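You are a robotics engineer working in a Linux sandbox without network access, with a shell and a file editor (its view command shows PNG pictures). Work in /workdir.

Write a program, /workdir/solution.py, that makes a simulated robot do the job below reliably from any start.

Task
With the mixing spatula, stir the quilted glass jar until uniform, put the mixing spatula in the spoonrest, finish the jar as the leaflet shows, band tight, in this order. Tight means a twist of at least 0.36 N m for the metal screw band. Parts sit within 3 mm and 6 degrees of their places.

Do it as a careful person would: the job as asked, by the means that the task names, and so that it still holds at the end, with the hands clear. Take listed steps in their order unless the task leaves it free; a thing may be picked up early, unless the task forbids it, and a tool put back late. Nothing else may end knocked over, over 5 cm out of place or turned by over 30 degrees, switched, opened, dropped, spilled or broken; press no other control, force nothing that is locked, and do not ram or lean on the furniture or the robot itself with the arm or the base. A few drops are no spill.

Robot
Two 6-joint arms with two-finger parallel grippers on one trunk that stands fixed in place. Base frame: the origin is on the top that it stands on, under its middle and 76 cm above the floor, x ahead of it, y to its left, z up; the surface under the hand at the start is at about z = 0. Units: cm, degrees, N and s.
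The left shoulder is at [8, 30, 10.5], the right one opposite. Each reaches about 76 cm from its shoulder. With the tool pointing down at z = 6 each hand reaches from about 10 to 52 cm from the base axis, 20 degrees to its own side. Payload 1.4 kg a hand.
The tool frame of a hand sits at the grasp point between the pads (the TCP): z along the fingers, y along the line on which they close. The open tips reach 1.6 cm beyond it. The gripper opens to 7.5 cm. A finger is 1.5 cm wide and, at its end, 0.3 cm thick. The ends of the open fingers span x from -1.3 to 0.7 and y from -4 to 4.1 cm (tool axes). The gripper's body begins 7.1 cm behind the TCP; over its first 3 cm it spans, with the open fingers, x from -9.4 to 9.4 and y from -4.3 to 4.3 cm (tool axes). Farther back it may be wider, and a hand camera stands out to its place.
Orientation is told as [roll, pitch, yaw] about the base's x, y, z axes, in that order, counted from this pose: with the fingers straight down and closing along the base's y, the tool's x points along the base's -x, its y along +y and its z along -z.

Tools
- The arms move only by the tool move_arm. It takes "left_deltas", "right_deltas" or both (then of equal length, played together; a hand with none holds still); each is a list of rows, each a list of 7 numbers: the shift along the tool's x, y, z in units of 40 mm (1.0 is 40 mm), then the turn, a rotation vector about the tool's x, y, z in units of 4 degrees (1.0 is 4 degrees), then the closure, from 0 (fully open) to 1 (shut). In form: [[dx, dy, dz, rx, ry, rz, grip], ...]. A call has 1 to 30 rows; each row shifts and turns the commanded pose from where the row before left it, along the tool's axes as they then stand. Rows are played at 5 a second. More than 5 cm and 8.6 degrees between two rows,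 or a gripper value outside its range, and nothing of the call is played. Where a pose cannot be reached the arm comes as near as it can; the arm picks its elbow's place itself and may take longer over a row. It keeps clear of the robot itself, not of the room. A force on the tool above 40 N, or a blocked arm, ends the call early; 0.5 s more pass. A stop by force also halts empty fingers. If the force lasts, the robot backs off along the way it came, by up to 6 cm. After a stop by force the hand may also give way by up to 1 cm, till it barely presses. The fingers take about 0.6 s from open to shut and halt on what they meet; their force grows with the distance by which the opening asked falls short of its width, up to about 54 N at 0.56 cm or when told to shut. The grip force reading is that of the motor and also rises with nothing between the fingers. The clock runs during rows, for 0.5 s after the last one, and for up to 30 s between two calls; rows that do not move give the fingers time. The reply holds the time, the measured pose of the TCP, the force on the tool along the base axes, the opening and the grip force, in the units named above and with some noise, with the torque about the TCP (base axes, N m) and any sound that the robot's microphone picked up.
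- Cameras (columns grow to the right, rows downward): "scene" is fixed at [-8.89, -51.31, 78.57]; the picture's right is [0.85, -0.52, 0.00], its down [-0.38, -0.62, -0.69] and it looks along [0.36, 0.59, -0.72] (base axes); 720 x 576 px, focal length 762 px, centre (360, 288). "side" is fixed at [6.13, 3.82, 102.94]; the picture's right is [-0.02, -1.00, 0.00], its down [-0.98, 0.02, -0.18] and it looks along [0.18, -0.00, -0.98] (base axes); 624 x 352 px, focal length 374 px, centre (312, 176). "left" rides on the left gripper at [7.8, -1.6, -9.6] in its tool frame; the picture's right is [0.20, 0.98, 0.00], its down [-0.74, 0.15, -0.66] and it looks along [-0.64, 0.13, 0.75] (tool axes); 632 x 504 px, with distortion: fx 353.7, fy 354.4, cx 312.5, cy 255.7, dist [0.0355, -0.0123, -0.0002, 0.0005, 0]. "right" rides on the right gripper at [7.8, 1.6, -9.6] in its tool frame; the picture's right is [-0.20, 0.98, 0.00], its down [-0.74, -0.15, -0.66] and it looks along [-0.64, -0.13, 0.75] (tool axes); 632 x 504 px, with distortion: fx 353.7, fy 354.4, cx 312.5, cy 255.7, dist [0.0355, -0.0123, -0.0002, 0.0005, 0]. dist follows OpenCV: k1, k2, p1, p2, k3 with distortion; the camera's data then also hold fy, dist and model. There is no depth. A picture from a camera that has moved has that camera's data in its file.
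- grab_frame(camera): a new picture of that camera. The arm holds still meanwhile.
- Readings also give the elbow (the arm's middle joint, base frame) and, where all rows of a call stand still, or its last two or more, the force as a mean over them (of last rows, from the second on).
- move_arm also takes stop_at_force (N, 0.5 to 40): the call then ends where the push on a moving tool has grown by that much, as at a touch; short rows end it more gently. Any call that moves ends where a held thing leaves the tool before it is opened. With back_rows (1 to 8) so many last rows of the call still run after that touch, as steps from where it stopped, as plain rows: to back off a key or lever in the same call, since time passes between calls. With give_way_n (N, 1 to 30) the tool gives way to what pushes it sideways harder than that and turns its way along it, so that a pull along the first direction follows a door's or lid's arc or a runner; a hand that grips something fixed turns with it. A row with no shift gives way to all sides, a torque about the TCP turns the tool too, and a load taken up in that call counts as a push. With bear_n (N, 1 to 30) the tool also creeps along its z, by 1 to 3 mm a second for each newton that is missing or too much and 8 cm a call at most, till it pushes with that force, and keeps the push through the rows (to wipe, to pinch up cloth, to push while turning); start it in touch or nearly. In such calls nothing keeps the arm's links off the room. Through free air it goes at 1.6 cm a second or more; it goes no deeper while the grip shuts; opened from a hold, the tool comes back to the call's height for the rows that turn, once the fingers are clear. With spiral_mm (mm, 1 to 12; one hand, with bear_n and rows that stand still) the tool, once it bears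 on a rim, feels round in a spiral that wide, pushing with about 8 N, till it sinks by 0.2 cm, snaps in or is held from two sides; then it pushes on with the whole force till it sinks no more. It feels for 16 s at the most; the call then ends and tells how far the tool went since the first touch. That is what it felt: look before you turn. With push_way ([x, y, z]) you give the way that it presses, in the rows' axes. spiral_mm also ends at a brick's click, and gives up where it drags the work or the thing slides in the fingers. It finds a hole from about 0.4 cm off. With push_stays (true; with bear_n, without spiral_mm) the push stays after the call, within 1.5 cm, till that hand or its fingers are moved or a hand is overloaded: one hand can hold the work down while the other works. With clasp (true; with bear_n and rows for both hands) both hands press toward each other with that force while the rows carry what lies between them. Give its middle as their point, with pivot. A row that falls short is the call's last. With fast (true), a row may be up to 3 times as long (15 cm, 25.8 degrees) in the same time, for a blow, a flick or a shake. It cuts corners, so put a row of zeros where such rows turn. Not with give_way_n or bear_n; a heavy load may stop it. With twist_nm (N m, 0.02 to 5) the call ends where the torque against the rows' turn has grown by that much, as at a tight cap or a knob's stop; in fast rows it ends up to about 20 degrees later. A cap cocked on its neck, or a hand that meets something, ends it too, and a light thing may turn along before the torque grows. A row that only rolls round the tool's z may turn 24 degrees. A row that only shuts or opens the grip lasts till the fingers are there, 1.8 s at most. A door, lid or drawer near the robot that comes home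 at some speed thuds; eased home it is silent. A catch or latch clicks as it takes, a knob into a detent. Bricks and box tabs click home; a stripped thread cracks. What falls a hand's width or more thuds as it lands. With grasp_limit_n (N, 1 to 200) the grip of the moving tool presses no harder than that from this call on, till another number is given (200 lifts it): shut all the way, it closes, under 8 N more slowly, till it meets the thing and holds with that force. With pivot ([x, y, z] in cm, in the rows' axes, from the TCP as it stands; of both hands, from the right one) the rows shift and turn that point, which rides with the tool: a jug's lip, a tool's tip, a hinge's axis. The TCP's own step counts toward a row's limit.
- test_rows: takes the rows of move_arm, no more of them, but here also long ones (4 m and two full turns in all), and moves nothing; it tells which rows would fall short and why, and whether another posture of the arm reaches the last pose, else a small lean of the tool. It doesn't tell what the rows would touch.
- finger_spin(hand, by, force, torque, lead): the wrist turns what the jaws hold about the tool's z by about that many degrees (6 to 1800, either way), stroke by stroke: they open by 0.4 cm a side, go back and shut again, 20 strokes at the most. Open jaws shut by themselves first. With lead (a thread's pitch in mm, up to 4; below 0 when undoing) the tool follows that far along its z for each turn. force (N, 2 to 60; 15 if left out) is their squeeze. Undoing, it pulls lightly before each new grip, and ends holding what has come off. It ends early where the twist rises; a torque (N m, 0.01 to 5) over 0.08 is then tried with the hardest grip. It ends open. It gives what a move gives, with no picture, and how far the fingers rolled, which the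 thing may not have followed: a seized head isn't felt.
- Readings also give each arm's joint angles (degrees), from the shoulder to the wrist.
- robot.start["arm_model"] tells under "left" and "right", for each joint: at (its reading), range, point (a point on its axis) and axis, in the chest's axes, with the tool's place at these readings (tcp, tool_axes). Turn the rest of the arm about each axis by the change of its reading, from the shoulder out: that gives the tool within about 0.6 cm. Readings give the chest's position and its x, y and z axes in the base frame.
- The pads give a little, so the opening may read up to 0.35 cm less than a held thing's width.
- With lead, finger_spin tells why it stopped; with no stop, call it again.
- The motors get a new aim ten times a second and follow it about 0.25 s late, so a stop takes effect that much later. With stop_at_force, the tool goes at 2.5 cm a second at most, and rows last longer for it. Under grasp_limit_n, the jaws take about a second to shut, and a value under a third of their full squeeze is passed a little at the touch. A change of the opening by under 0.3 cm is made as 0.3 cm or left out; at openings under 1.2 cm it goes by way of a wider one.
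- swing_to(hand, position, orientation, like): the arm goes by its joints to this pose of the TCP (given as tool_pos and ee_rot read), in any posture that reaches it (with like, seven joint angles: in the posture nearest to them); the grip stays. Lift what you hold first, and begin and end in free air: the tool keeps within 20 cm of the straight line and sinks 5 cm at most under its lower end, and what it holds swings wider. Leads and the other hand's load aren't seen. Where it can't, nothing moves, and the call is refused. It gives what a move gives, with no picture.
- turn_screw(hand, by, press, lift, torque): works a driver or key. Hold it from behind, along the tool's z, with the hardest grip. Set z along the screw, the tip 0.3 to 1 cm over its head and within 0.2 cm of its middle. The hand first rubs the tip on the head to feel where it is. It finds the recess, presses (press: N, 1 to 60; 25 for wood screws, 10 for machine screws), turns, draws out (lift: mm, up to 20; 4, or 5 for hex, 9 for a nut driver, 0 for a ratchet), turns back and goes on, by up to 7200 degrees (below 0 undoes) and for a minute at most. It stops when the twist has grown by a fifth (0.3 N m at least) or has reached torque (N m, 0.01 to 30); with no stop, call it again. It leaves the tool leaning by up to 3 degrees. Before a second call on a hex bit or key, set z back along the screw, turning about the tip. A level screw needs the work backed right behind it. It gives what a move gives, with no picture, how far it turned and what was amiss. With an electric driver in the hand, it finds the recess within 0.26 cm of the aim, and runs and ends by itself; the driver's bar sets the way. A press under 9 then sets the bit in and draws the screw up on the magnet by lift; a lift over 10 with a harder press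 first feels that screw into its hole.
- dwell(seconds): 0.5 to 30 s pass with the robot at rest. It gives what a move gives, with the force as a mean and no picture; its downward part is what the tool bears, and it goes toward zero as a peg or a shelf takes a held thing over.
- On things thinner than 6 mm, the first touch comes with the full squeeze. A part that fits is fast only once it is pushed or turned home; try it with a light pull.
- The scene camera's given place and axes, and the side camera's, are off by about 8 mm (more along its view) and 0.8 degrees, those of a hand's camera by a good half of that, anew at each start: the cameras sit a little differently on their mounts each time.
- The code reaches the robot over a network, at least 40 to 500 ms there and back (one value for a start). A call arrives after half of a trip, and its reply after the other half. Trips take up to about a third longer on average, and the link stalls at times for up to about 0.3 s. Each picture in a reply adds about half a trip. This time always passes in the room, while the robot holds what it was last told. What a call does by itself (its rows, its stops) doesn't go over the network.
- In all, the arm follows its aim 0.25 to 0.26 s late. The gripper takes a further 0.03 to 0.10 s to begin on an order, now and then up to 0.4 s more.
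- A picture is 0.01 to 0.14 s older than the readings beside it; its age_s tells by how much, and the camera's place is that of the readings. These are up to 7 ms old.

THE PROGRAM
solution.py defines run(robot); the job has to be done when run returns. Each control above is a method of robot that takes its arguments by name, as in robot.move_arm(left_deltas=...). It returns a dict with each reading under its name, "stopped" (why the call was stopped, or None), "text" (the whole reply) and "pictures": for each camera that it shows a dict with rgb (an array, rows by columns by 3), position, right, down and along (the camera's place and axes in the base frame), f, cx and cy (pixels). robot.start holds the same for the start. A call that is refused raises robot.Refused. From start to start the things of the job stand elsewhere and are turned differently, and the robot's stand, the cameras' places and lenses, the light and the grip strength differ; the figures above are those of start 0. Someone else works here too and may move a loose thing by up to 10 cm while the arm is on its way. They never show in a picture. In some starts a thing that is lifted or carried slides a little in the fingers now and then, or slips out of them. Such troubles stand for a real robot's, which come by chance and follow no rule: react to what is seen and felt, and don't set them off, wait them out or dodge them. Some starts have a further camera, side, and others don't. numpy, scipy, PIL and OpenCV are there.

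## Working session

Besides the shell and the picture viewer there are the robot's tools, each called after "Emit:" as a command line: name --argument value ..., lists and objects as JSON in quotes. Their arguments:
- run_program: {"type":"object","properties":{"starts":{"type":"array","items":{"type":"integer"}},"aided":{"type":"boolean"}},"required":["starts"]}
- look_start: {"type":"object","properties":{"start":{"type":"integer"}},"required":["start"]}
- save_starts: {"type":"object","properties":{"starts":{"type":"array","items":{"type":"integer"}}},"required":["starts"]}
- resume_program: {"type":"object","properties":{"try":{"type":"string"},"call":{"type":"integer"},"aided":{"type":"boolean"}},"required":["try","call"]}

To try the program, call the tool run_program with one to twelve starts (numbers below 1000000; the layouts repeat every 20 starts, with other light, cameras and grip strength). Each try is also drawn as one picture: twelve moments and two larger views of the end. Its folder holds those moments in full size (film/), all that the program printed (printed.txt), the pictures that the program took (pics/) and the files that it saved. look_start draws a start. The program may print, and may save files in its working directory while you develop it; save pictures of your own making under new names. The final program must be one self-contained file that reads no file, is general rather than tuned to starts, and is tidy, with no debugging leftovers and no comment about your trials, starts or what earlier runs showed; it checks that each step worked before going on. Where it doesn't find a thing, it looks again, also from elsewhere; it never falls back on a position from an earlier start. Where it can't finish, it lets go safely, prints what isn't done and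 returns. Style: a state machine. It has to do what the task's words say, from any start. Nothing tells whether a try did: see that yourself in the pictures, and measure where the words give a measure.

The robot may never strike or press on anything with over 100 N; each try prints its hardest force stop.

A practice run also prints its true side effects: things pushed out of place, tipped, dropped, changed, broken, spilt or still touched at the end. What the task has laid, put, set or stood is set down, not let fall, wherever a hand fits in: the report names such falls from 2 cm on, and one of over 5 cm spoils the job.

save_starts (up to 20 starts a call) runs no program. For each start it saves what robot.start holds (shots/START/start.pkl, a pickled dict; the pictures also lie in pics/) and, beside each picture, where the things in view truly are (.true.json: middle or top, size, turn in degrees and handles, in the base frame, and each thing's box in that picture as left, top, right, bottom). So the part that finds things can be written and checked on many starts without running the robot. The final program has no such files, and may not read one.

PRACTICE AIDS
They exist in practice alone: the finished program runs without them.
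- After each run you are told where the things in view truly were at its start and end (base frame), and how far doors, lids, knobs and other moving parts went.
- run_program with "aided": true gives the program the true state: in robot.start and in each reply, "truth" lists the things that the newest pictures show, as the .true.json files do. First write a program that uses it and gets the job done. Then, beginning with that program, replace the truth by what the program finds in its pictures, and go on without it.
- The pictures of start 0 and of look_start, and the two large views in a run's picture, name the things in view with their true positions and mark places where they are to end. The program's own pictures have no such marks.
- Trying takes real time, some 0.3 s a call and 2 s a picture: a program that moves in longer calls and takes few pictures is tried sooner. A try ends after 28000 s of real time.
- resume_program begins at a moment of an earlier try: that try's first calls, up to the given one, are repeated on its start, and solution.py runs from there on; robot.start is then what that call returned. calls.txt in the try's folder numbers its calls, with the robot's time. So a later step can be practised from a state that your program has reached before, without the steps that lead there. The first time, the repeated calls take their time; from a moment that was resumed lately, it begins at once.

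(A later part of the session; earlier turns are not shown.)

```bash
cd /workdir && cat src/c_calib.py src/d_vision.py
```

```text
# ---------------------------------------------------------------- calibration

def fingertip_pixels(views, mount):
    """Where the open fingertips show; the rest blurs away in the mean of the views."""
    mean = np.mean([view.grey / np.percentile(view.grey, 75) for view in views], 0)
    local = apply(inverse(mount), FINGERTIPS)
    found = []
    for guess in local[:, :2] / local[:, 2:] * views[0].focal + views[0].centre:
        left, top = (guess - (75, 65)).astype(int)
        patch = cv2.resize(mean[top:top + 170, left:left + 150], None, fx=4, fy=4,
                           interpolation=cv2.INTER_CUBIC)
        dark = patch < 0.55 * np.percentile(patch, 5) + 0.45 * np.percentile(patch, 70)
        dark = cv2.morphologyEx(dark.astype(np.uint8), cv2.MORPH_OPEN, np.ones((5, 5), np.uint8))
        _, labels, stats, _ = cv2.connectedComponentsWithStats(dark)
        rows, columns = np.nonzero(labels == 1 + stats[1:, cv2.CC_STAT_AREA].argmax())
        end = rows < rows.min() + 12
        found.append((np.array([columns[end].mean(), rows[end].mean()]) - 1.5) / 4 + (left, top))
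    return np.array(found)


def matched_rays(views):
    """Features seen in two views: both views' numbers and both rays."""
    sift = cv2.SIFT_create(1800, contrastThreshold=0.015, enable_precise_upscale=True)
    features = []
    for view in views:
        keys, codes = sift.detectAndCompute(view.grey, None)
        if len(keys) < 10:
            features.append(None)
            continue
        features.append((view.local_rays([key.pt for key in keys]),
                         np.sqrt(codes / codes.sum(1, keepdims=True)),
                         np.array([key.size for key in keys])))
    matches = []
    for a, b in itertools.combinations(range(len(views)), 2):
        if features[a] is None or features[b] is None:
            continue
        (rays_a, codes_a, sizes_a), (rays_b, codes_b, sizes_b) = features[a], features[b]
        likeness = codes_a @ codes_b.T
        i, j = np.arange(len(codes_a)), likeness.argmax(1)
        best, mutual = likeness[i, j], likeness.argmax(0)[j] == i
        likeness[i, j] = -1
        keep = mutual & (1 - best < 0.6 * (1 - likeness.max(1)))
        keep &= np.linalg.norm(rays_a - rays_b[j], axis=1) > 0.02
        blur = np.maximum(1, (sizes_a + sizes_b[j]) / 8)
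        matches.append(np.c_[np.full(len(i), a), np.full(len(i), b), rays_a, rays_b[j], blur][keep])
    matches = np.vstack(matches)
    return (matches[:, 0].astype(int), matches[:, 1].astype(int),
            matches[:, 2:5], matches[:, 5:8], matches[:, 8])


def calibrate(arms, views_of):
    """Find each arm's joint offsets and camera mount from its own pictures.

    They are right when the rays to a feature meet from all views, and the
    fingertips show where the camera should see them.
    """
    views = [view for arm in arms for view in views_of[arm]]
    owners = [k for k, arm in enumerate(arms) for _ in views_of[arm]]
    first, second, rays_a, rays_b, blur = matched_rays(views)
    tips = [views_of[arm][0].local_rays(fingertip_pixels(views_of[arm], arm.stated_mount))
            for arm in arms]
    focal = views[0].focal[0]
    spread = np.r_[np.tile([3, 1, 1, 3, 3, 3, 0.6, 0.6, 0.6, 0.6, 0.6, 0.6], len(arms)),
                   np.tile([0.03, 0.03, 0.03, 0.07, 0.07, 0.07], len(views))]

    def unpack(x):
        per_arm, per_view = x[:12 * len(arms)].reshape(-1, 12), x[12 * len(arms):].reshape(-1, 6)
        mounts = [arm.stated_mount @ pose(v[6:9], turn(v[9:])) for arm, v in zip(arms, per_arm)]
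        return per_arm[:, :6], mounts, per_view

    def cameras(x):
        offsets, mounts, jitters = unpack(x)
        return np.array([arms[k].chain.forward(view.joints + offsets[k]) @ mounts[k]
                         @ pose(jitter[:3], turn(jitter[3:]))
                         for k, view, jitter in zip(owners, views, jitters)])

    def misses(x):
        frames = cameras(x)
        a = np.einsum("nij,nj->ni", frames[first, :3, :3], rays_a)
        b = np.einsum("nij,nj->ni", frames[second, :3, :3], rays_b)
        base = unit(frames[second, :3, 3] - frames[first, :3, 3])
        across_a, across_b = np.cross(base, a), np.cross(base, b)
        scale = np.sqrt((across_a ** 2).sum(1) + (across_b ** 2).sum(1))
        tip_misses = [unit(apply(inverse(mount), FINGERTIPS)) - seen
                      for mount, seen in zip(unpack(x)[1], tips)]
        return focal * np.r_[(across_a * b).sum(1) / scale / blur, np.ravel(tip_misses)]

    x = np.zeros(len(spread))
    for tolerance in (30, 15, 8, 4, 2, 1, 0.7, 0.5):
        miss = misses(x)
        jacobian = np.array([(misses(x + 0.01 * step) - miss) / 0.01 for step in np.diag(spread)]).T
        step = np.zeros(len(x))
        for _ in range(6):
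            weight = 1 / (1 + ((miss + jacobian @ step) / tolerance) ** 2) ** 2 / 0.3 ** 2
            weight[len(first):] = 1 / (0.5 ** 2 + (miss + jacobian @ step)[len(first):] ** 2 / 9)
            step = -np.linalg.solve(jacobian.T * weight @ jacobian + np.eye(len(x)),
                                    jacobian.T @ (weight * miss) + x / spread)
        x += step * spread
    agreeing = np.abs(misses(x)[:len(first)]) < 0.7
    offsets, mounts, _ = unpack(x)
    for k, arm in enumerate(arms):
        own = (np.array(owners)[first] == k) & (np.array(owners)[second] == k)
        arm.offsets, arm.mount, arm.support = offsets[k], mounts[k], (agreeing & own).sum()
    for k, view, camera in zip(owners, views, cameras(x)):
        view.camera, view.tool = camera, camera @ inverse(mounts[k])


# ---------------------------------------------------------------- measuring by edges

def clear_mask(view):
    """The part of a hand camera's picture that its own hand leaves free."""
    mask = np.zeros(view.grey.shape, np.uint8)
    mask[2:420, 2:-2] = 1
    for side in (-1, 1):
        corners = (FINGER + Y * view.opening / 2) * (1, side, 1)
        hull = cv2.convexHull(view.project(apply(view.tool, corners)).round().astype(np.int32))
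        cv2.fillPoly(mask, [hull], 0)
        cv2.polylines(mask, [hull], True, 0, 7)
    return mask


def sample(image, pixels, method=cv2.INTER_LINEAR):
    return cv2.remap(image, pixels.astype(np.float32), None, method)


class Circle:
    """A level circular edge, or the outline of a ring that is rounded with radius tube.

    arc limits it to a range of angles from the viewer's side.
    """

    def __init__(self, radius, z, y=0.0, arc=(0, 180), tube=0.0):
        self.radius, self.centre, self.arc, self.tube = radius, np.array([0, y, z]), arc, tube

    def seen_from(self, eye):
        angles = np.linspace(-180, 180, int(14 + 18 * self.radius), endpoint=False)
        angles = angles[(np.abs(angles) >= self.arc[0]) & (np.abs(angles) <= self.arc[1])]
        angles = np.radians(angles + heading(eye - self.centre))
        outward = np.c_[np.cos(angles), np.sin(angles), 0 * angles]
        points, tangents = self.centre + self.radius * outward, np.cross(Z, outward)
        return points + self.tube * unit(np.cross(tangents, eye - points)), tangents


class Flanks:
    """The two sides of an upright cylinder or cone, from one (radius, z) to another."""

    def __init__(self, low, high, y=0.0):
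        self.low, self.high, self.foot = np.array(low), np.array(high), Y * y

    def seen_from(self, eye):
        eye = eye - self.foot
        slope = (self.high - self.low)[0] / (self.high - self.low)[1]
        radii, heights = np.linspace(self.low, self.high, int(3 + 4 * (self.high - self.low)[1])).T
        cosine = (radii + slope * (eye[2] - heights)) / np.hypot(*eye[:2])
        angles = np.arccos(np.clip(cosine, -1, 1))
        angles = np.r_[angles, -angles] + np.radians(heading(eye))
        outward = np.c_[np.cos(angles), np.sin(angles), 0 * angles]
        points = self.foot + outward * np.tile(radii, 2)[:, None] + np.outer(np.tile(heights, 2), Z)
        return points, unit(Z + slope * outward)


class Outline:
    """A chain of straight edges."""

    def __init__(self, corners):
        points, tangents = [], []
        for a, b in zip(np.array(corners, float), np.array(corners[1:], float)):
            count = int(3 * np.linalg.norm(b - a)) + 2
            points += list(np.linspace(a, b, 2 * count + 1)[1::2])
            tangents += [unit(b - a)] * count
        self.points, self.tangents = np.array(points), np.array(tangents)

    def seen_from(self, eye):
        return self.points, self.tangents


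def edge_strips(edges, frame, view, offsets):
    """Edge strength across each visible edge point, and how a change of pose moves the point."""
    eye = apply(inverse(frame), view.camera[:3, 3])
    points, tangents = (np.vstack(part) for part in zip(*(edge.seen_from(eye) for edge in edges)))
    pixels = view.project(apply(frame, points))
    along = unit(view.project(apply(frame, points + 0.01 * tangents)) - pixels)
    across = along[:, ::-1] * (1, -1)
    motions = [np.broadcast_to(axis, points.shape) for axis in (X, Y, Z)]
    motions += [np.radians(np.cross(axis, points)) for axis in (X, Y, Z)]
    slopes = np.array([((view.project(apply(frame, points + 0.01 * motion)) - pixels) * across).sum(1)
                       for motion in motions]).T / 0.01
    grid = pixels[:, None] + across[:, None] * offsets[:, None]
    image = cv2.GaussianBlur(np.log(view.rgb + np.float32(25)), (0, 0), 0.7)
    colours = np.mean([sample(image, grid + k * along[:, None]) for k in (-1.5, 0, 1.5)], 0)
    change = ndimage.gaussian_filter1d(colours, 1, axis=1, order=1) / (offsets[1] - offsets[0])
    lightness = change.mean(2, keepdims=True)
    strength = np.sqrt(lightness[..., 0] ** 2 + 4 * ((change - lightness) ** 2).sum(2))
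    clear = sample(clear_mask(view), grid, cv2.INTER_NEAREST)
    visible = clear[:, len(offsets) // 2] > 0
    return (strength * clear)[visible], slopes[visible]


def fit_edges(edges, guess, views, spread, seed=0):
    """The pose near guess at which a thing's edges lie on those in the pictures.

    spread is the doubt about its shifts and turns in its own axes. Also gives
    the share of its visible edge that was found.
    """
    spread, offsets = np.array(spread, float), np.arange(-40, 40.1, 0.5)
    random = np.random.default_rng(seed)
    frame, moved, share = guess, np.zeros(6), 0.0
    for width in (1.0, 0.2, 0.0):
        strips = [edge_strips(edges, frame, view, offsets) for view in views]
        strength, slopes = (np.vstack(part) for part in zip(*strips))
        if len(slopes) < 12:
            return guess, 0.0
        slopes = slopes * spread
        before, here, after = strength[:, :-2], strength[:, 1:-1], strength[:, 2:]
        peaks = (here > before) * (here >= after) * here ** 2 / (here ** 2 + 0.025 ** 2)
        places = offsets[1:-1] + 0.25 * (after - before) / np.maximum(2 * here - before - after, 1e-9)
        places = np.where(peaks > 0, places, 1e3)
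        step = best_alignment(peaks, slopes, moved, width, random) if width else np.zeros(6)
        rows = np.arange(len(slopes))
        for tolerance in (2, 1.5, 1, 1, 0.8, 0.8):
            votes = peaks * np.exp(-0.5 * ((places - (slopes @ step)[:, None]) / tolerance) ** 2)
            nearest, weight = places[rows, votes.argmax(1)], votes.max(1)
            step = np.linalg.solve(slopes.T * weight @ slopes + 2 * np.eye(6),
                                   slopes.T @ (weight * nearest) - 2 * moved)
        frame = frame @ pose((step * spread)[:3], turn((step * spread)[3:]))
        moved, share = moved + step, weight.mean()
    return frame, share


def locate(edges, guess, views, spread):
    """The best of some fits, each with a wider search than the one before."""
    frame, share = fit_edges(edges, guess, views, spread)
    for seed, wider in enumerate((1.5, 2.2), 1):
        if share < 0.7:
            other = fit_edges(edges, guess, views, np.multiply(spread, (wider, wider, 1, 1, 1, 1)), seed)
            if other[1] > share + 0.04:
                frame, share = other
    return frame, share


def best_alignment(peaks, slopes, moved, width, random):
    """Random search, from coarse to fine, for the step that puts most points on edges."""
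    rows = np.unique(np.linspace(0, len(slopes) - 1, 260).astype(int))
    steps = width * random.normal(size=(4000, 6))
    scale = 1 / np.maximum(np.sqrt((slopes ** 2).mean(0)), 1e-6)
    for blur in (2.5, 1.8, 1.3, 1.0, 0.8):
        kernel = -0.5 * (np.arange(-12, 13) / 2 / blur) ** 2
        field = np.exp(ndimage.grey_dilation(np.log(peaks[rows] + 1e-6), structure=kernel[None]))
        columns = (2 * steps @ slopes[rows].T + field.shape[1] / 2).astype(int)
        scores = field[np.arange(len(rows)), columns.clip(0, field.shape[1] - 1)].mean(1)
        scores -= 0.003 * ((steps + moved) ** 2).sum(1)
        best = steps[np.argsort(-scores)[:60]]
        noise = random.normal(size=(1500, 6)) * np.minimum(0.7 * blur * scale, 0.4)
        steps = np.vstack([best, np.repeat(best, 25, 0) + noise])
    return best[0]


# ---------------------------------------------------------------- finding things

PLAN_SCALE = 5                                       # pixels to the cm
PLAN = np.stack(np.meshgrid(np.arange(-4, 58, 1 / PLAN_SCALE), np.arange(-38, 46, 1 / PLAN_SCALE),
                            [0.0], indexing="ij"), -1)[:, :, 0]


class Plan:
    """All views laid onto one level plane, where only what lies at that height is sharp."""

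    def __init__(self, views, z):
        points = PLAN + z * Z
        total = np.zeros(PLAN.shape[:2] + (6,), np.float32)
        for view in views:
            pixels = view.project(points)
            image = cv2.GaussianBlur(np.log(view.rgb + np.float32(25)), (0, 0), 1)
            mask = clear_mask(view)
            colour = sample(image - np.median(image[::4, ::4][mask[::4, ::4] > 0], 0), pixels)
            way = view.camera[:3, 3] - points
            weight = cv2.erode(sample(mask, pixels, cv2.INTER_NEAREST), np.ones((3, 3), np.uint8))
            weight = weight * np.clip(30 * way[..., 2] / (way ** 2).sum(2) - 0.15, 0, 1)
            gx, gy = (cv2.Sobel(colour, cv2.CV_32F, *order) / 8 for order in ((0, 1), (1, 0)))
            power = (gx * gx + gy * gy).mean(2) + 0.05 ** 2
            layers = np.dstack([colour, (gx * gx - gy * gy).mean(2) / power,
                                (2 * gx * gy).mean(2) / power, np.ones_like(power)])
            total += weight[..., None] * layers
        layers = total / (total[..., 5:] + 0.3)
        red, green, blue, self.straight, self.slanted, _ = layers.transpose(2, 0, 1)
        self.light, self.warm = (red + green + blue) / 3, red - blue
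        self.green = green - np.maximum(red, blue)
        self.yellow = np.minimum(red, green) - blue
        self.purple = np.minimum(red, blue) - green + (blue - red) / 4

    def ring(self, radius):
        """How well each point is the centre of a circular edge."""
        x, y = stamp_axes(radius + 1)
        weight = np.exp(-0.5 * ((np.hypot(x, y) - radius) / 0.12) ** 2)
        weight /= weight.sum() * (x * x + y * y + 1e-9)
        return np.maximum(0, stamped(self.straight, weight * (x * x - y * y))
                          + stamped(self.slanted, weight * 2 * x * y))


def stamp_axes(reach, yaw=0.0):
    steps = np.arange(-int(reach * PLAN_SCALE), int(reach * PLAN_SCALE) + 1) / PLAN_SCALE
    x, y = np.meshgrid(steps, steps, indexing="ij")
    c, s, _ = direction(yaw)
    return c * x + s * y, c * y - s * x


def stamped(layer, stamp):
    return cv2.filter2D(np.float32(layer), -1, np.float32(stamp), borderType=cv2.BORDER_CONSTANT)


def around(layer, inner, outer):
    """Mean of a layer between two distances from each point."""
    distance = np.hypot(*stamp_axes(outer))
    inside = (distance >= inner) & (distance <= outer)
    return stamped(layer, inside / inside.sum())


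def patch(layer, yaw, xs, ys):
    """Mean of a layer over a turned rectangle that goes with each point."""
    x, y = stamp_axes(np.hypot(np.abs(xs).max(), np.abs(ys).max()), yaw)
    inside = (x >= xs[0]) & (x <= xs[1]) & (y >= ys[0]) & (y <= ys[1])
    return stamped(layer, inside / inside.sum())


def degree(layer, full):
    return np.clip(layer / full, 0, 1)


class Survey:
    """Views of the table from many sides, in which things can be found."""

    def __init__(self, views):
        self.views, self.plans = views, {}

    def plan(self, z):
        z = round(2 * z) / 2
        if z not in self.plans:
            self.plans[z] = Plan(self.views, z)
        return self.plans[z]

    def views_of(self, point, count=8):
        """The nearest views that show a point."""
        def distance(view):
            clear = sample(clear_mask(view), view.project([[point]]), cv2.INTER_NEAREST).item()
            return np.linalg.norm(view.camera[:3, 3] - point) + 100 * (1 - clear)

        return sorted(self.views, key=distance)[:count]

    def find(self, thing, seated=False):
        """The likeliest pose of a thing, loose or seated on the jar, or None."""
        guesses = []
        for z, yaw in [(thing.seat, 0)] if seated else itertools.product(thing.heights, thing.yaws):
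            plan = self.plan(z + thing.top)
            likeness = plan.ring(thing.rim) / 0.35 if seated else thing.looks(plan, yaw)
            likeness = likeness * (PLAN[..., 0] < 51)
            place = PLAN.reshape(-1, 3)[likeness.argmax()] + z * Z
            guesses.append((likeness.max(), level(place, yaw)))
        found, best = None, 0.12
        for likeness, guess in sorted(guesses, key=lambda guess: -guess[0])[:3]:
            views = self.views_of(guess[:3, 3] + thing.top * Z)
            spread = (0.35, 0.35, 0.25, 0, 0, 4 * (len(thing.yaws) > 1))
            frame, share = fit_edges(thing.edges, guess, views, spread)
            if likeness * share > best:
                found, best = frame, likeness * share
        return found

    def covered(self):
        """Points of the table that no view shows bare."""
        seen, bare = np.zeros((2,) + PLAN.shape[:2], int)
        for view in self.views:
            pixels = view.project(PLAN)
            clear = sample(clear_mask(view), pixels, cv2.INTER_NEAREST) > 0
            colour = sample(cv2.GaussianBlur(np.log(view.rgb + np.float32(25)), (0, 0), 1), pixels)
            colour -= np.median(colour[clear & (PLAN[..., 0] < 40)], 0)
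            light = colour.mean(2)
            even = ndimage.morphological_gradient(light, 5) < 0.1
            seen += clear
            bare += clear & even & (np.abs(light) < 0.35) & (colour.std(2) < 0.03)
        cover = ndimage.binary_opening((seen > 0) & (bare == 0), np.ones((7, 7)))
        return PLAN[::PLAN_SCALE, ::PLAN_SCALE][cover[::PLAN_SCALE, ::PLAN_SCALE]]
```

```bash
cd /workdir && cat wrap.py tmp/whole.py tmp/full.py lg.sh ed.py; ls; ls runs 2>/dev/null | tail -15
```

```text
"""instrumented run of the state machine"""
from meas import *
import copy
KEY={'jar':'quilted','lid':'flat metal','band':'screw band','label':'scrub label','collar':'collar','scoop':'scoop','vial':'vial','spatula':'spatula','spoonrest':'spoonrest','board':'board'}
def short(n): return next((k for k,v in KEY.items() if v in n),n)
def go(robot,resume=None,until=None,scene=True,skip=(),edit=None):
    if resume:
        d=load(resume,robot);bench=d['bench'];R=bench.rig.robot;state=d['state']
    else: R=Proxy(robot);bench=Bench(R);state=ORDER[0]
    was={};fits=[];views={};cnt=[0]
    def moved(name=None,kw=None,rep=None):
        for n,t in R.truth.items():
            if n=='lid' or any(a.held and KEY[a.held.name] in n for a in bench.arms): continue
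            c=np.array(t.get('centre',t.get('top')));now=(c,t.get('tilt',0),t.get('yaw',0))
            if n in was and np.linalg.norm(c-was[n][0])<.25 and abs(now[1]-was[n][1])<3 and abs(wrap(now[2]-was[n][2]))<(999 if 'band' in n else 2 if 'quilted' in n else 4): continue
            if n in was: log('      ~',R.n,short(n),c,'y%d t%d'%(now[2],now[1]))
            was[n]=now
    moved();R.hook=moved
    look=Arm.look
    def look2(a):
        v=look(a);v.n=R.n;v.side=a.side;views[v.n]=v;return v
    Arm.look=look2
    fe=core.fit_edges;lc=core.locate
    def fe2(edges,guess,vs,spread,*a,fe=fe,**k):
        F,q=fe(edges,guess,vs,spread,*a,**k);fr=sys._getframe(1)
        if fr.f_code.co_name=='locate': return F,q
        th=fr.f_locals.get('thing') or getattr(fr.f_locals.get('arm'),'held',None)
        name=th.name if th else '?';t=R.T(KEY.get(name,'?'));c=t.get('centre',t.get('top'))
        fits.append(dict(name=name,by=fr.f_code.co_name,edges=edges,guess=guess,F=F,q=q,spread=spread,views=[v.n for v in vs],truth=t))
        if fr.f_code.co_name!='find': log('   fit',len(fits)-1,name,fr.f_code.co_name[7:],[v.side[0]+str(v.n) for v in vs],F[:3,3],'y%.0f t%.0f q%.2f'%(yaw_of(F),tilt_of(F),q),'d%.2f'%gap(F,guess)[0],'T',c,t.get('tilt') or '')
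        return F,q
    import functools;core.fit_edges=fe2;core.locate=functools.partial(fe2,fe=lc)
    fd=Survey.find
    def fd2(s,th,*a,**k):
        F=fd(s,th,*a,**k);t=R.T(KEY.get(th.name,'?'));log('   find',th.name,None if F is None else '%s %d'%(F[:3,3],yaw_of(F)),'T',t.get('centre',t.get('top')),t['yaw']);return F
    Survey.find=fd2
    def traced(owner,name,fmt):
        f=getattr(owner,name)
        def g(*a,**k):
            r=f(*a,**k);log('  ',name,R.n,fmt(a,r));return r
        setattr(owner,name,g)
    traced(Arm,'shut',lambda a,r:'%s %s'%(a[0].opening,a[0].force.round(1)))
    traced(Arm,'one_sided',lambda a,r:a[0].opening)
    traced(Arm,'land',lambda a,r:apply(a[0].pose,TIP)-apply(a[1],TIP))
    traced(Rig,'feel',lambda a,r:(a[0].left.force,a[0].right.force))
    traced(core,'hook',lambda a,r:round(r,2));traced(core,'twist_band',lambda a,r:'%.2f %s jar %s band %s'%(a[0].twist,r-a[1],R.T('quilted')['yaw'],R.T('screw band')['yaw']))
    if hasattr(core,'tint'): traced(core,'tint',lambda a,r:round(r,3))
    class End(Exception): pass
    def wrapstep(name,f):
        def g(b,th):
            if name==until: raise End
            cnt[0]+=1;rig=b.rig;rig.robot=None;pickle.dump(dict(rig=rig,bench=b,n=R.n,truth=R.truth,state=name),open('c%d.pkl'%R.n,'wb'));rig.robot=R
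            log('==',name,'call',R.n,'t',R.t,time.strftime('%T'))
            if name in skip: return
            try: return f(b,th)
            except StepFailed as e: log('!!',name,R.n,e);print('!',name,R.n,end='');raise
            finally:
                if scene and name!=ORDER[0] and not name.startswith('take'): R.grab_frame(camera='scene')
        return g
    for k,v in list(STATES.items()): STATES[k]=(wrapstep(k,v[0]),)+v[1:]
    try:
        if edit: state=edit(bench) or state
        core.finish(bench,core.work(bench,state))
    except End: print('until',R.n)
    finally:
        log('end call',R.n,'t',R.t,time.strftime('%T'),'support',[a.support for a in bench.arms])
        out={}
        for n,v in views.items(): w=copy.copy(v);w.rgb=w.grey=None;out[n]=w
        pickle.dump(dict(fits=fits,views=out),open('fits.pkl','wb'))
def fits_of(run):
    d=pickle.load(open(f'/workdir/runs/{run}/fits.pkl','rb'))
    files={s:sorted(f for f in glob.glob(f'/workdir/runs/{run}/pics/*_{s}.png') if not os.path.basename(f).startswith('000_')) for s in('left','right')}
    for s in files:
        for v,f in zip([v for n,v in sorted(d['views'].items()) if v.side==s],files[s]): v.file=f
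    class V(dict):
        def __getitem__(s,n):
            v=dict.__getitem__(s,n)
            if v.rgb is None: v.rgb=cv2.imread(v.file)[:,:,::-1].copy();v.grey=cv2.cvtColor(v.rgb,cv2.COLOR_RGB2GRAY)
            return v
    return d['fits'],V(d['views'])

def show(run,ks,size=330,cols=4):
    fits,V=fits_of(run);ims=[]
    for k in ks:
        f=fits[k];ims+=[overlay(V[n],f['edges'],f['F'],size) for n in f['views'][:2]]
    montage(ims,cols,size)
import sys; sys.path.insert(0,'/workdir')
from wrap import *
def run(robot):
    go(robot)
import sys; sys.path.insert(0,'/workdir')
from wrap import *
def run(robot):
    core.SWIRLS=(1,);core.ROUNDS=(1,1)
    go(robot)
#!/bin/bash
# lg.sh run from to
grep -v '^#\|find' runs/$1/log.txt | sed -n "/== $2/,/== $3/p" | sed -E 's/ t [0-9.]+ [0-9:]+$//; s/ +/ /g; s/, / /g' | cut -c1-${4:-110}
import glob
def ed(old,new):
    hit=[f for f in glob.glob('/workdir/src/*.py') if old in open(f).read()]
    assert len(hit)==1 and open(hit[0]).read().count(old)==1,(hit,old[:70])
    s=open(hit[0]).read();open(hit[0],'w').write(s.replace(old,new))
def redef(name,new):
    """replace a top-level def/class or a method by name"""
    import re
    for f in glob.glob('/workdir/src/*.py'):
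        L=open(f).read().split('\n')
        for i,l in enumerate(L):
            m=re.match(r'( *)(def|class) %s\b'%name,l)
            if m:
                j=i+1
                while j<len(L) and (not L[j].strip() or len(L[j])-len(L[j].lstrip())>len(m[1])): j+=1
                if new:
                    while not L[j-1].strip(): j-=1
                open(f,'w').write('\n'.join(L[:i]+(new.strip('\n').split('\n') if new else [])+L[j:]));return
    raise KeyError(name)
__pycache__
design.py
dev.py
dry.py
dry2.py
ed.py
fit2.py
fitkin.py
hands.py
kin.py
lab.py
lab2.py
lablab.py
last.sh
lg.sh
meas.py
mix2.py
mixlab.py
mont.py
peel.py
pics
pl.sh
runs
sfm.py
shots
solution.py
src
start0
stirlab.py
t.py
t_calib.py
tfind.py
tips.py
tmp
truth.py
wrap.py
058_start24
058_start26
058_start5
059_start27
059_start28
059_start29
059_start30
059_start31
059_start32
059_start33
059_start34
059_start35
059_start36
059_start37
059_start38
```

```bash
cd /workdir && ./lg.sh 059_start33 'take the label' xx 150; echo ------; ./lg.sh 059_start27 'take the spatula' xx 130 | head -50
```

```text
== take the label call 275
 fit 46 label ['l282'] [44.22 28.93 3.37] y-2 t0 q0.81 d0.05 T [43.4 30.4 3.9] 
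 ~ 283 label [43.4 30.4 4.2] y-90 t0
 ~ 284 label [43.4 30.4 4.2] y-90 t9
 one_sided 284 0.02
 ~ 285 label [43.6 30.1 4.9] y-91 t15
 feel 286 (array([ 0.17 -0.58 -1.09]) array([-1.01 -0.15 25.72]))
 ~ 287 label [43.4 30.2 12.9] y-90 t16
 fit 47 ? _label ['l290'] [43.93 28.68 12.09] y-2 t12 q0.49 d0.24 T None 
 fit 48 ? _label ['l290'] [44.18 28.73 12.32] y-2 t16 q0.76 d0.09 T None 
 fit 49 ? _label ['l290'] [44.05 28.77 12.43] y-2 t15 q0.77 d0.07 T None 
 fit 50 ? _label ['l290'] [43.97 28.8 12.46] y-2 t15 q0.77 d0.20 T None 
 fit 51 ? _label ['l290'] [43.88 28.87 12.83] y-2 t55 q0.31 d0.07 T None 
 fit 52 ? _label ['l290'] [43.74 28.93 12.87] y-3 t57 q0.29 d0.14 T None 
== stick the label on call 290
 fit 53 band ['r294'] [31.34 4.6 8.49] y-1 t0 q0.83 d0.51 T [31.5 5.6 9.7] 
 fit 54 band ['r297'] [31.32 4.56 8.5 ] y-1 t0 q0.76 d0.08 T [31.5 5.6 9.7] 
 fit 55 band ['l296'] [31.52 4.42 8.53] y-1 t0 q0.76 d0.27 T [31.5 5.6 9.7] 
 fit 56 label _label ['l296'] [31.06 4.4 11.66] y-1 t38 q0.73 d0.13 T [31.2 5.5 12.0] 42
 fit 57 label _label ['l296'] [31.7 4.6 11.77] y-0 t22 q0.50 d0.46 T [31.2 5.5 12.0] 42
 fit 58 label _label ['l296'] [31.53 4.52 11.99] y0 t18 q0.53 d0.23 T [31.2 5.5 12.0] 42
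 fit 59 label _label ['l296'] [31.24 4.65 11.9 ] y1 t10 q0.49 d0.45 T [31.2 5.5 12.0] 42
 fit 60 label _label ['l296'] [31.06 4.61 12.24] y-0 t21 q0.32 d0.36 T [31.2 5.5 12.0] 42
 fit 61 label _label ['l296'] [30.83 4.36 12.45] y1 t43 q0.29 d0.38 T [31.2 5.5 12.0] 42
 fit 62 label abel ['r297'] [31.24 4.24 11.34] y-1 t38 q0.67 d0.40 T [31.2 5.5 12.0] 42
 fit 63 band ['r301'] [31.31 4.55 8.53] y-1 t0 q0.74 d0.27 T [31.5 5.6 9.7] 
 fit 64 band ['l300'] [31.53 4.5 8.58] y-1 t0 q0.66 d0.28 T [31.5 5.6 9.7] 
 fit 65 label _label ['l300'] [31.1 4.43 11.51] y1 t20 q0.59 d0.24 T [31.3 5.6 11.5] 28
 fit 66 label _label ['l300'] [31.14 4.51 11.43] y1 t19 q0.54 d0.29 T [31.3 5.6 11.5] 28
 fit 67 label _label ['l300'] [31.47 4.72 11.96] y-0 t22 q0.20 d0.30 T [31.3 5.6 11.5] 28
 fit 68 label _label ['l300'] [31.29 4.76 11.97] y0 t24 q0.19 d0.28 T [31.3 5.6 11.5] 28
 fit 69 label _label ['l300'] [30.96 4.41 12.46] y-1 t66 q0.24 d0.31 T [31.3 5.6 11.5] 28
 fit 70 label _label ['l300'] [30.81 4.51 12.5 ] y-1 t68 q0.23 d0.22 T [31.3 5.6 11.5] 28
!! stick the label on 301 the label is not in the hand
 ~ 302 label [31.3 5.6 11.5] y-89 t28
 ~ 304 label [28. 5.1 13.6] y-89 t33
 ~ 306 label [27.9 5.1 13.5] y-89 t38
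== take the label call 306
 ~ 307 label [40.3 31. 5.3] y-91 t50
 fit 71 label ['l313'] [44.24 28.63 3.47] y-2 t0 q0.18 d0.32 T [40.2 31.0 5.1] 51
!! take the label 313 the label is no longer where it was
 ~ 315 label [37.6 30.8 8. ] y-93 t51
== take the label call 317
 ~ 318 label [30.1 28.6 17.2] y-3 t89
 ~ 319 label [30.1 28.5 17.3] y-12 t90
 ~ 320 label [31.2 29.1 17.2] y-68 t83
 ~ 321 label [31.3 28.9 17.2] y-80 t85
 ~ 322 label [26.6 32.3 18.7] y176 t92
 ~ 324 label [32.2 21.8 18.6] y156 t92
 ~ 325 label [32.5 22.4 18.7] y166 t108
 ~ 326 label [19. 15.4 16.2] y-91 t92
 ~ 327 label [19.1 15.5 16.2] y-88 t88
 ~ 328 label [26. 14.7 19.8] y17 t93
 ~ 330 label [40.4 13.2 16.6] y13 t86
 ~ 331 label [40.4 13.4 16.7] y9 t81
 ~ 332 label [22.5 -1.1 21.6] y27 t116
 ~ 333 label [23.2 -0.4 21.3] y-6 t101
 ~ 334 label [30.3 27.2 17.6] y-19 t73
 ~ 335 label [25.3 36.5 17.9] y-93 t63
 ~ 337 label [30.2 28.2 14.5] y-169 t94
 ~ 338 label [30.1 28.6 14.5] y-163 t102
 ~ 339 label [23.7 18.1 17.8] y147 t97
 ~ 340 label [23.8 18.3 17.8] y150 t101
 ~ 341 label [20.4 14.7 10.7] y-8 t90
 ~ 342 label [30.5 16.2 17.2] y34 t94
 ~ 343 label [30.1 16.3 17.3] y29 t87
 ~ 344 label [30.9 16.1 25.3] y40 t86
 ~ 345 label [30.7 16.2 25.3] y37 t81
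 ~ 346 label [37.4 5. 20.7] y56 t86
 ~ 347 label [38.6 5.4 20.8] y69 t105
 ~ 348 label [29.9 7.2 22.9] y52 t100
 ~ 349 label [30.6 6.3 23.4] y60 t123
 ~ 350 label [30.1 27.2 17.8] y-72 t84
 ~ 351 label [30.1 26.3 17.6] y-3 t91
 ~ 353 label [30.1 26.3 17.6] y2 t91
 ~ 357 label [30.1 26.4 17.5] y-2 t91
 ~ 359 label [30.1 26.4 17.5] y2 t91
!! take the label 381 the label is nowhere to be seen
 ~ 383 label [28.1 26.5 21. ] y1 t90
== take the label call 385
 ~ 386 label [30.2 26.2 17.3] y2 t91
 ~ 388 label [31.1 29.1 17.2] y-34 t80
 ~ 390 label [26.1 32.7 18.6] y-167 t97
 ~ 391 label [26.1 32.5 18.6] y-170 t92
 ~ 392 label [31.9 23. 18.6] y-174 t112
 ~ 393 label [31.9 23.3 18.7] y-170 t118
 ~ 394 label [19.2 15.5 16.2] y-35 t88
 ~ 396 label [25.9 14.8 19.8] y27 t89
 ~ 398 label [40.4 13.4 16.6] y19 t84
 ~ 399 label [40.4 13.5 16.7] y18 t80
 ~ 400 label [23.1 -0.3 21.4] y9 t105
 ~ 401 label [23.8 0.4 21.4] y-25 t83
 ~ 402 label [30.4 27.4 17.8] y-18 t66
 ~ 403 label [25.4 36.5 17.9] y-92 t63
 ~ 405 label [30.1 28.3 14.4] y-170 t95
 ~ 406 label [30.1 28.5 14.5] y-166 t101
 ~ 407 label [23.6 18. 17.7] y142 t96
 ~ 408 label [23.8 18.2 17.7] y146 t101
 ~ 409 label [20.6 14.7 10.8] y-15 t88
 ~ 410 label [30.5 16.1 17.3] y35 t94
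 ~ 411 label [30. 16.3 17.3] y30 t84
 ~ 412 label [30.9 16.3 25.4] y35 t83
 ~ 413 label [30.7 16.4 25.4] y34 t78
 ~ 414 label [37.1 4.7 20.8] y56 t84
 ~ 415 label [38.4 5. 20.8] y62 t105
 ~ 416 label [29.5 7.5 23. ] y42 t89
 ~ 417 label [30.5 6.5 23.4] y61 t121
 ~ 418 label [30.4 26.9 17.8] y-40 t75
 ~ 419 label [30.1 26.3 17.7] y2 t91
!! take the label 449 the label is nowhere to be seen
 ~ 451 label [28.1 26.5 21. ] y1 t89
== take the label call 453
 ~ 454 label [30.2 26.3 17.4] y1 t90
 ~ 456 label [31. 28.9 17.2] y-34 t81
 ~ 458 label [26.1 32.6 18.5] y-170 t94
 ~ 460 label [31.8 23.1 18.6] y-169 t115
 ~ 461 label [31.8 23.3 18.7] y-167 t120
 ~ 462 label [19.1 15.5 16.2] y-35 t89
 ~ 464 label [25.8 14.8 19.8] y29 t89
 ~ 466 label [40.4 13.3 16.7] y23 t86
 ~ 467 label [40.2 13.5 16.7] y19 t78
 ~ 468 label [23. -0.2 21.5] y8 t102
 ~ 469 label [23.7 0.3 21.5] y-20 t86
 ~ 470 label [30.4 27.2 17.8] y-16 t70
 ~ 471 label [25.4 36.4 17.9] y-92 t63
 ~ 473 label [30.2 28.3 14.5] y-170 t96
 ~ 474 label [30.1 28.5 14.5] y-166 t101
 ~ 475 label [23.6 17.9 17.7] y139 t93
 ~ 476 label [23.7 18.1 17.7] y142 t98
 ~ 477 label [20.5 14.5 10.7] y-6 t94
 ~ 478 label [30.7 16.1 17.3] y38 t98
 ~ 479 label [30.2 16.3 17.3] y31 t88
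 ~ 480 label [31.1 16.1 25.2] y46 t91
 ~ 481 label [31. 16.2 25.2] y42 t86
 ~ 482 label [37.5 5.1 20.8] y57 t86
 ~ 483 label [38.5 5.5 20.9] y68 t101
 ~ 484 label [29.7 7.3 23. ] y66 t96
 ~ 485 label [30.6 6.7 23.4] y71 t122
 ~ 486 label [30.2 27.1 17.8] y-77 t84
 ~ 487 label [30.1 26.3 17.6] y-1 t91
!! take the label 517 the label is nowhere to be seen
 ~ 519 label [28.1 26.5 20.9] y0 t88
 ~ 521 label [28.1 26.4 21. ] y-4 t91
 ~ 522 label [30.2 26.3 17.3] y1 t91
end call 523 t 1120.6 09:29:10 support [np.int64(4065) np.int64(1491)]
------
== take the spatula call 62
 fit 21 spatula ['r66'] [ 19.97 -16.5 0.12] y-1 t0 q0.75 d0.29 T [19.8 -16.6 0.3] 
 ~ 67 spatula [15.2 -7.9 0.3] y-1 t0
 fit 22 spatula ['r68'] [ 19.97 -16.49 0.12] y-2 t0 q0.01 d0.01 T [15.2 -7.9 0.3] 
!! take the spatula 68 the spatula is no longer where it was
== take the spatula call 72
 fit 26 spatula ['r94'] [15.11 -7.8 0.45] y-1 t0 q0.76 d0.26 T [15.2 -7.9 0.3] 
 fit 27 spatula ['r96'] [15.21 -7.76 0.23] y-1 t0 q0.68 d0.24 T [15.2 -7.9 0.3] 
 land 99 [0. 0. 0.12]
 shut 100 0.97 [-0.2 -0.3 0.3]
!! take the spatula 101 the right hand cannot reach [ 23. -10. 3.6]
== take the spatula call 105
== stir call 105
 fit 28 jar ['l109' 'l111'] [30.52 5.63 -0.08] y0 t0 q0.58 d0.34 T [31.1 5.1 5.1] 
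 fit 29 spatula _held ['l109' 'l111'] [30.73 5.9 20.54] y153 t91 q0.77 d0.43 T [30.9 5.2 20.5] 91
!! stir 111 the spatula does not lie in the hand as it should
== take the spatula call 116
!! take the spatula 116 the right hand cannot reach [ 23.3 -10. 3.9]
== take the spatula call 120
!! take the spatula 120 the right hand cannot reach [ 23.3 -10. 3.9]
end call 126 t 276.9 08:50:16 support [np.int64(3046) np.int64(2402)]
```

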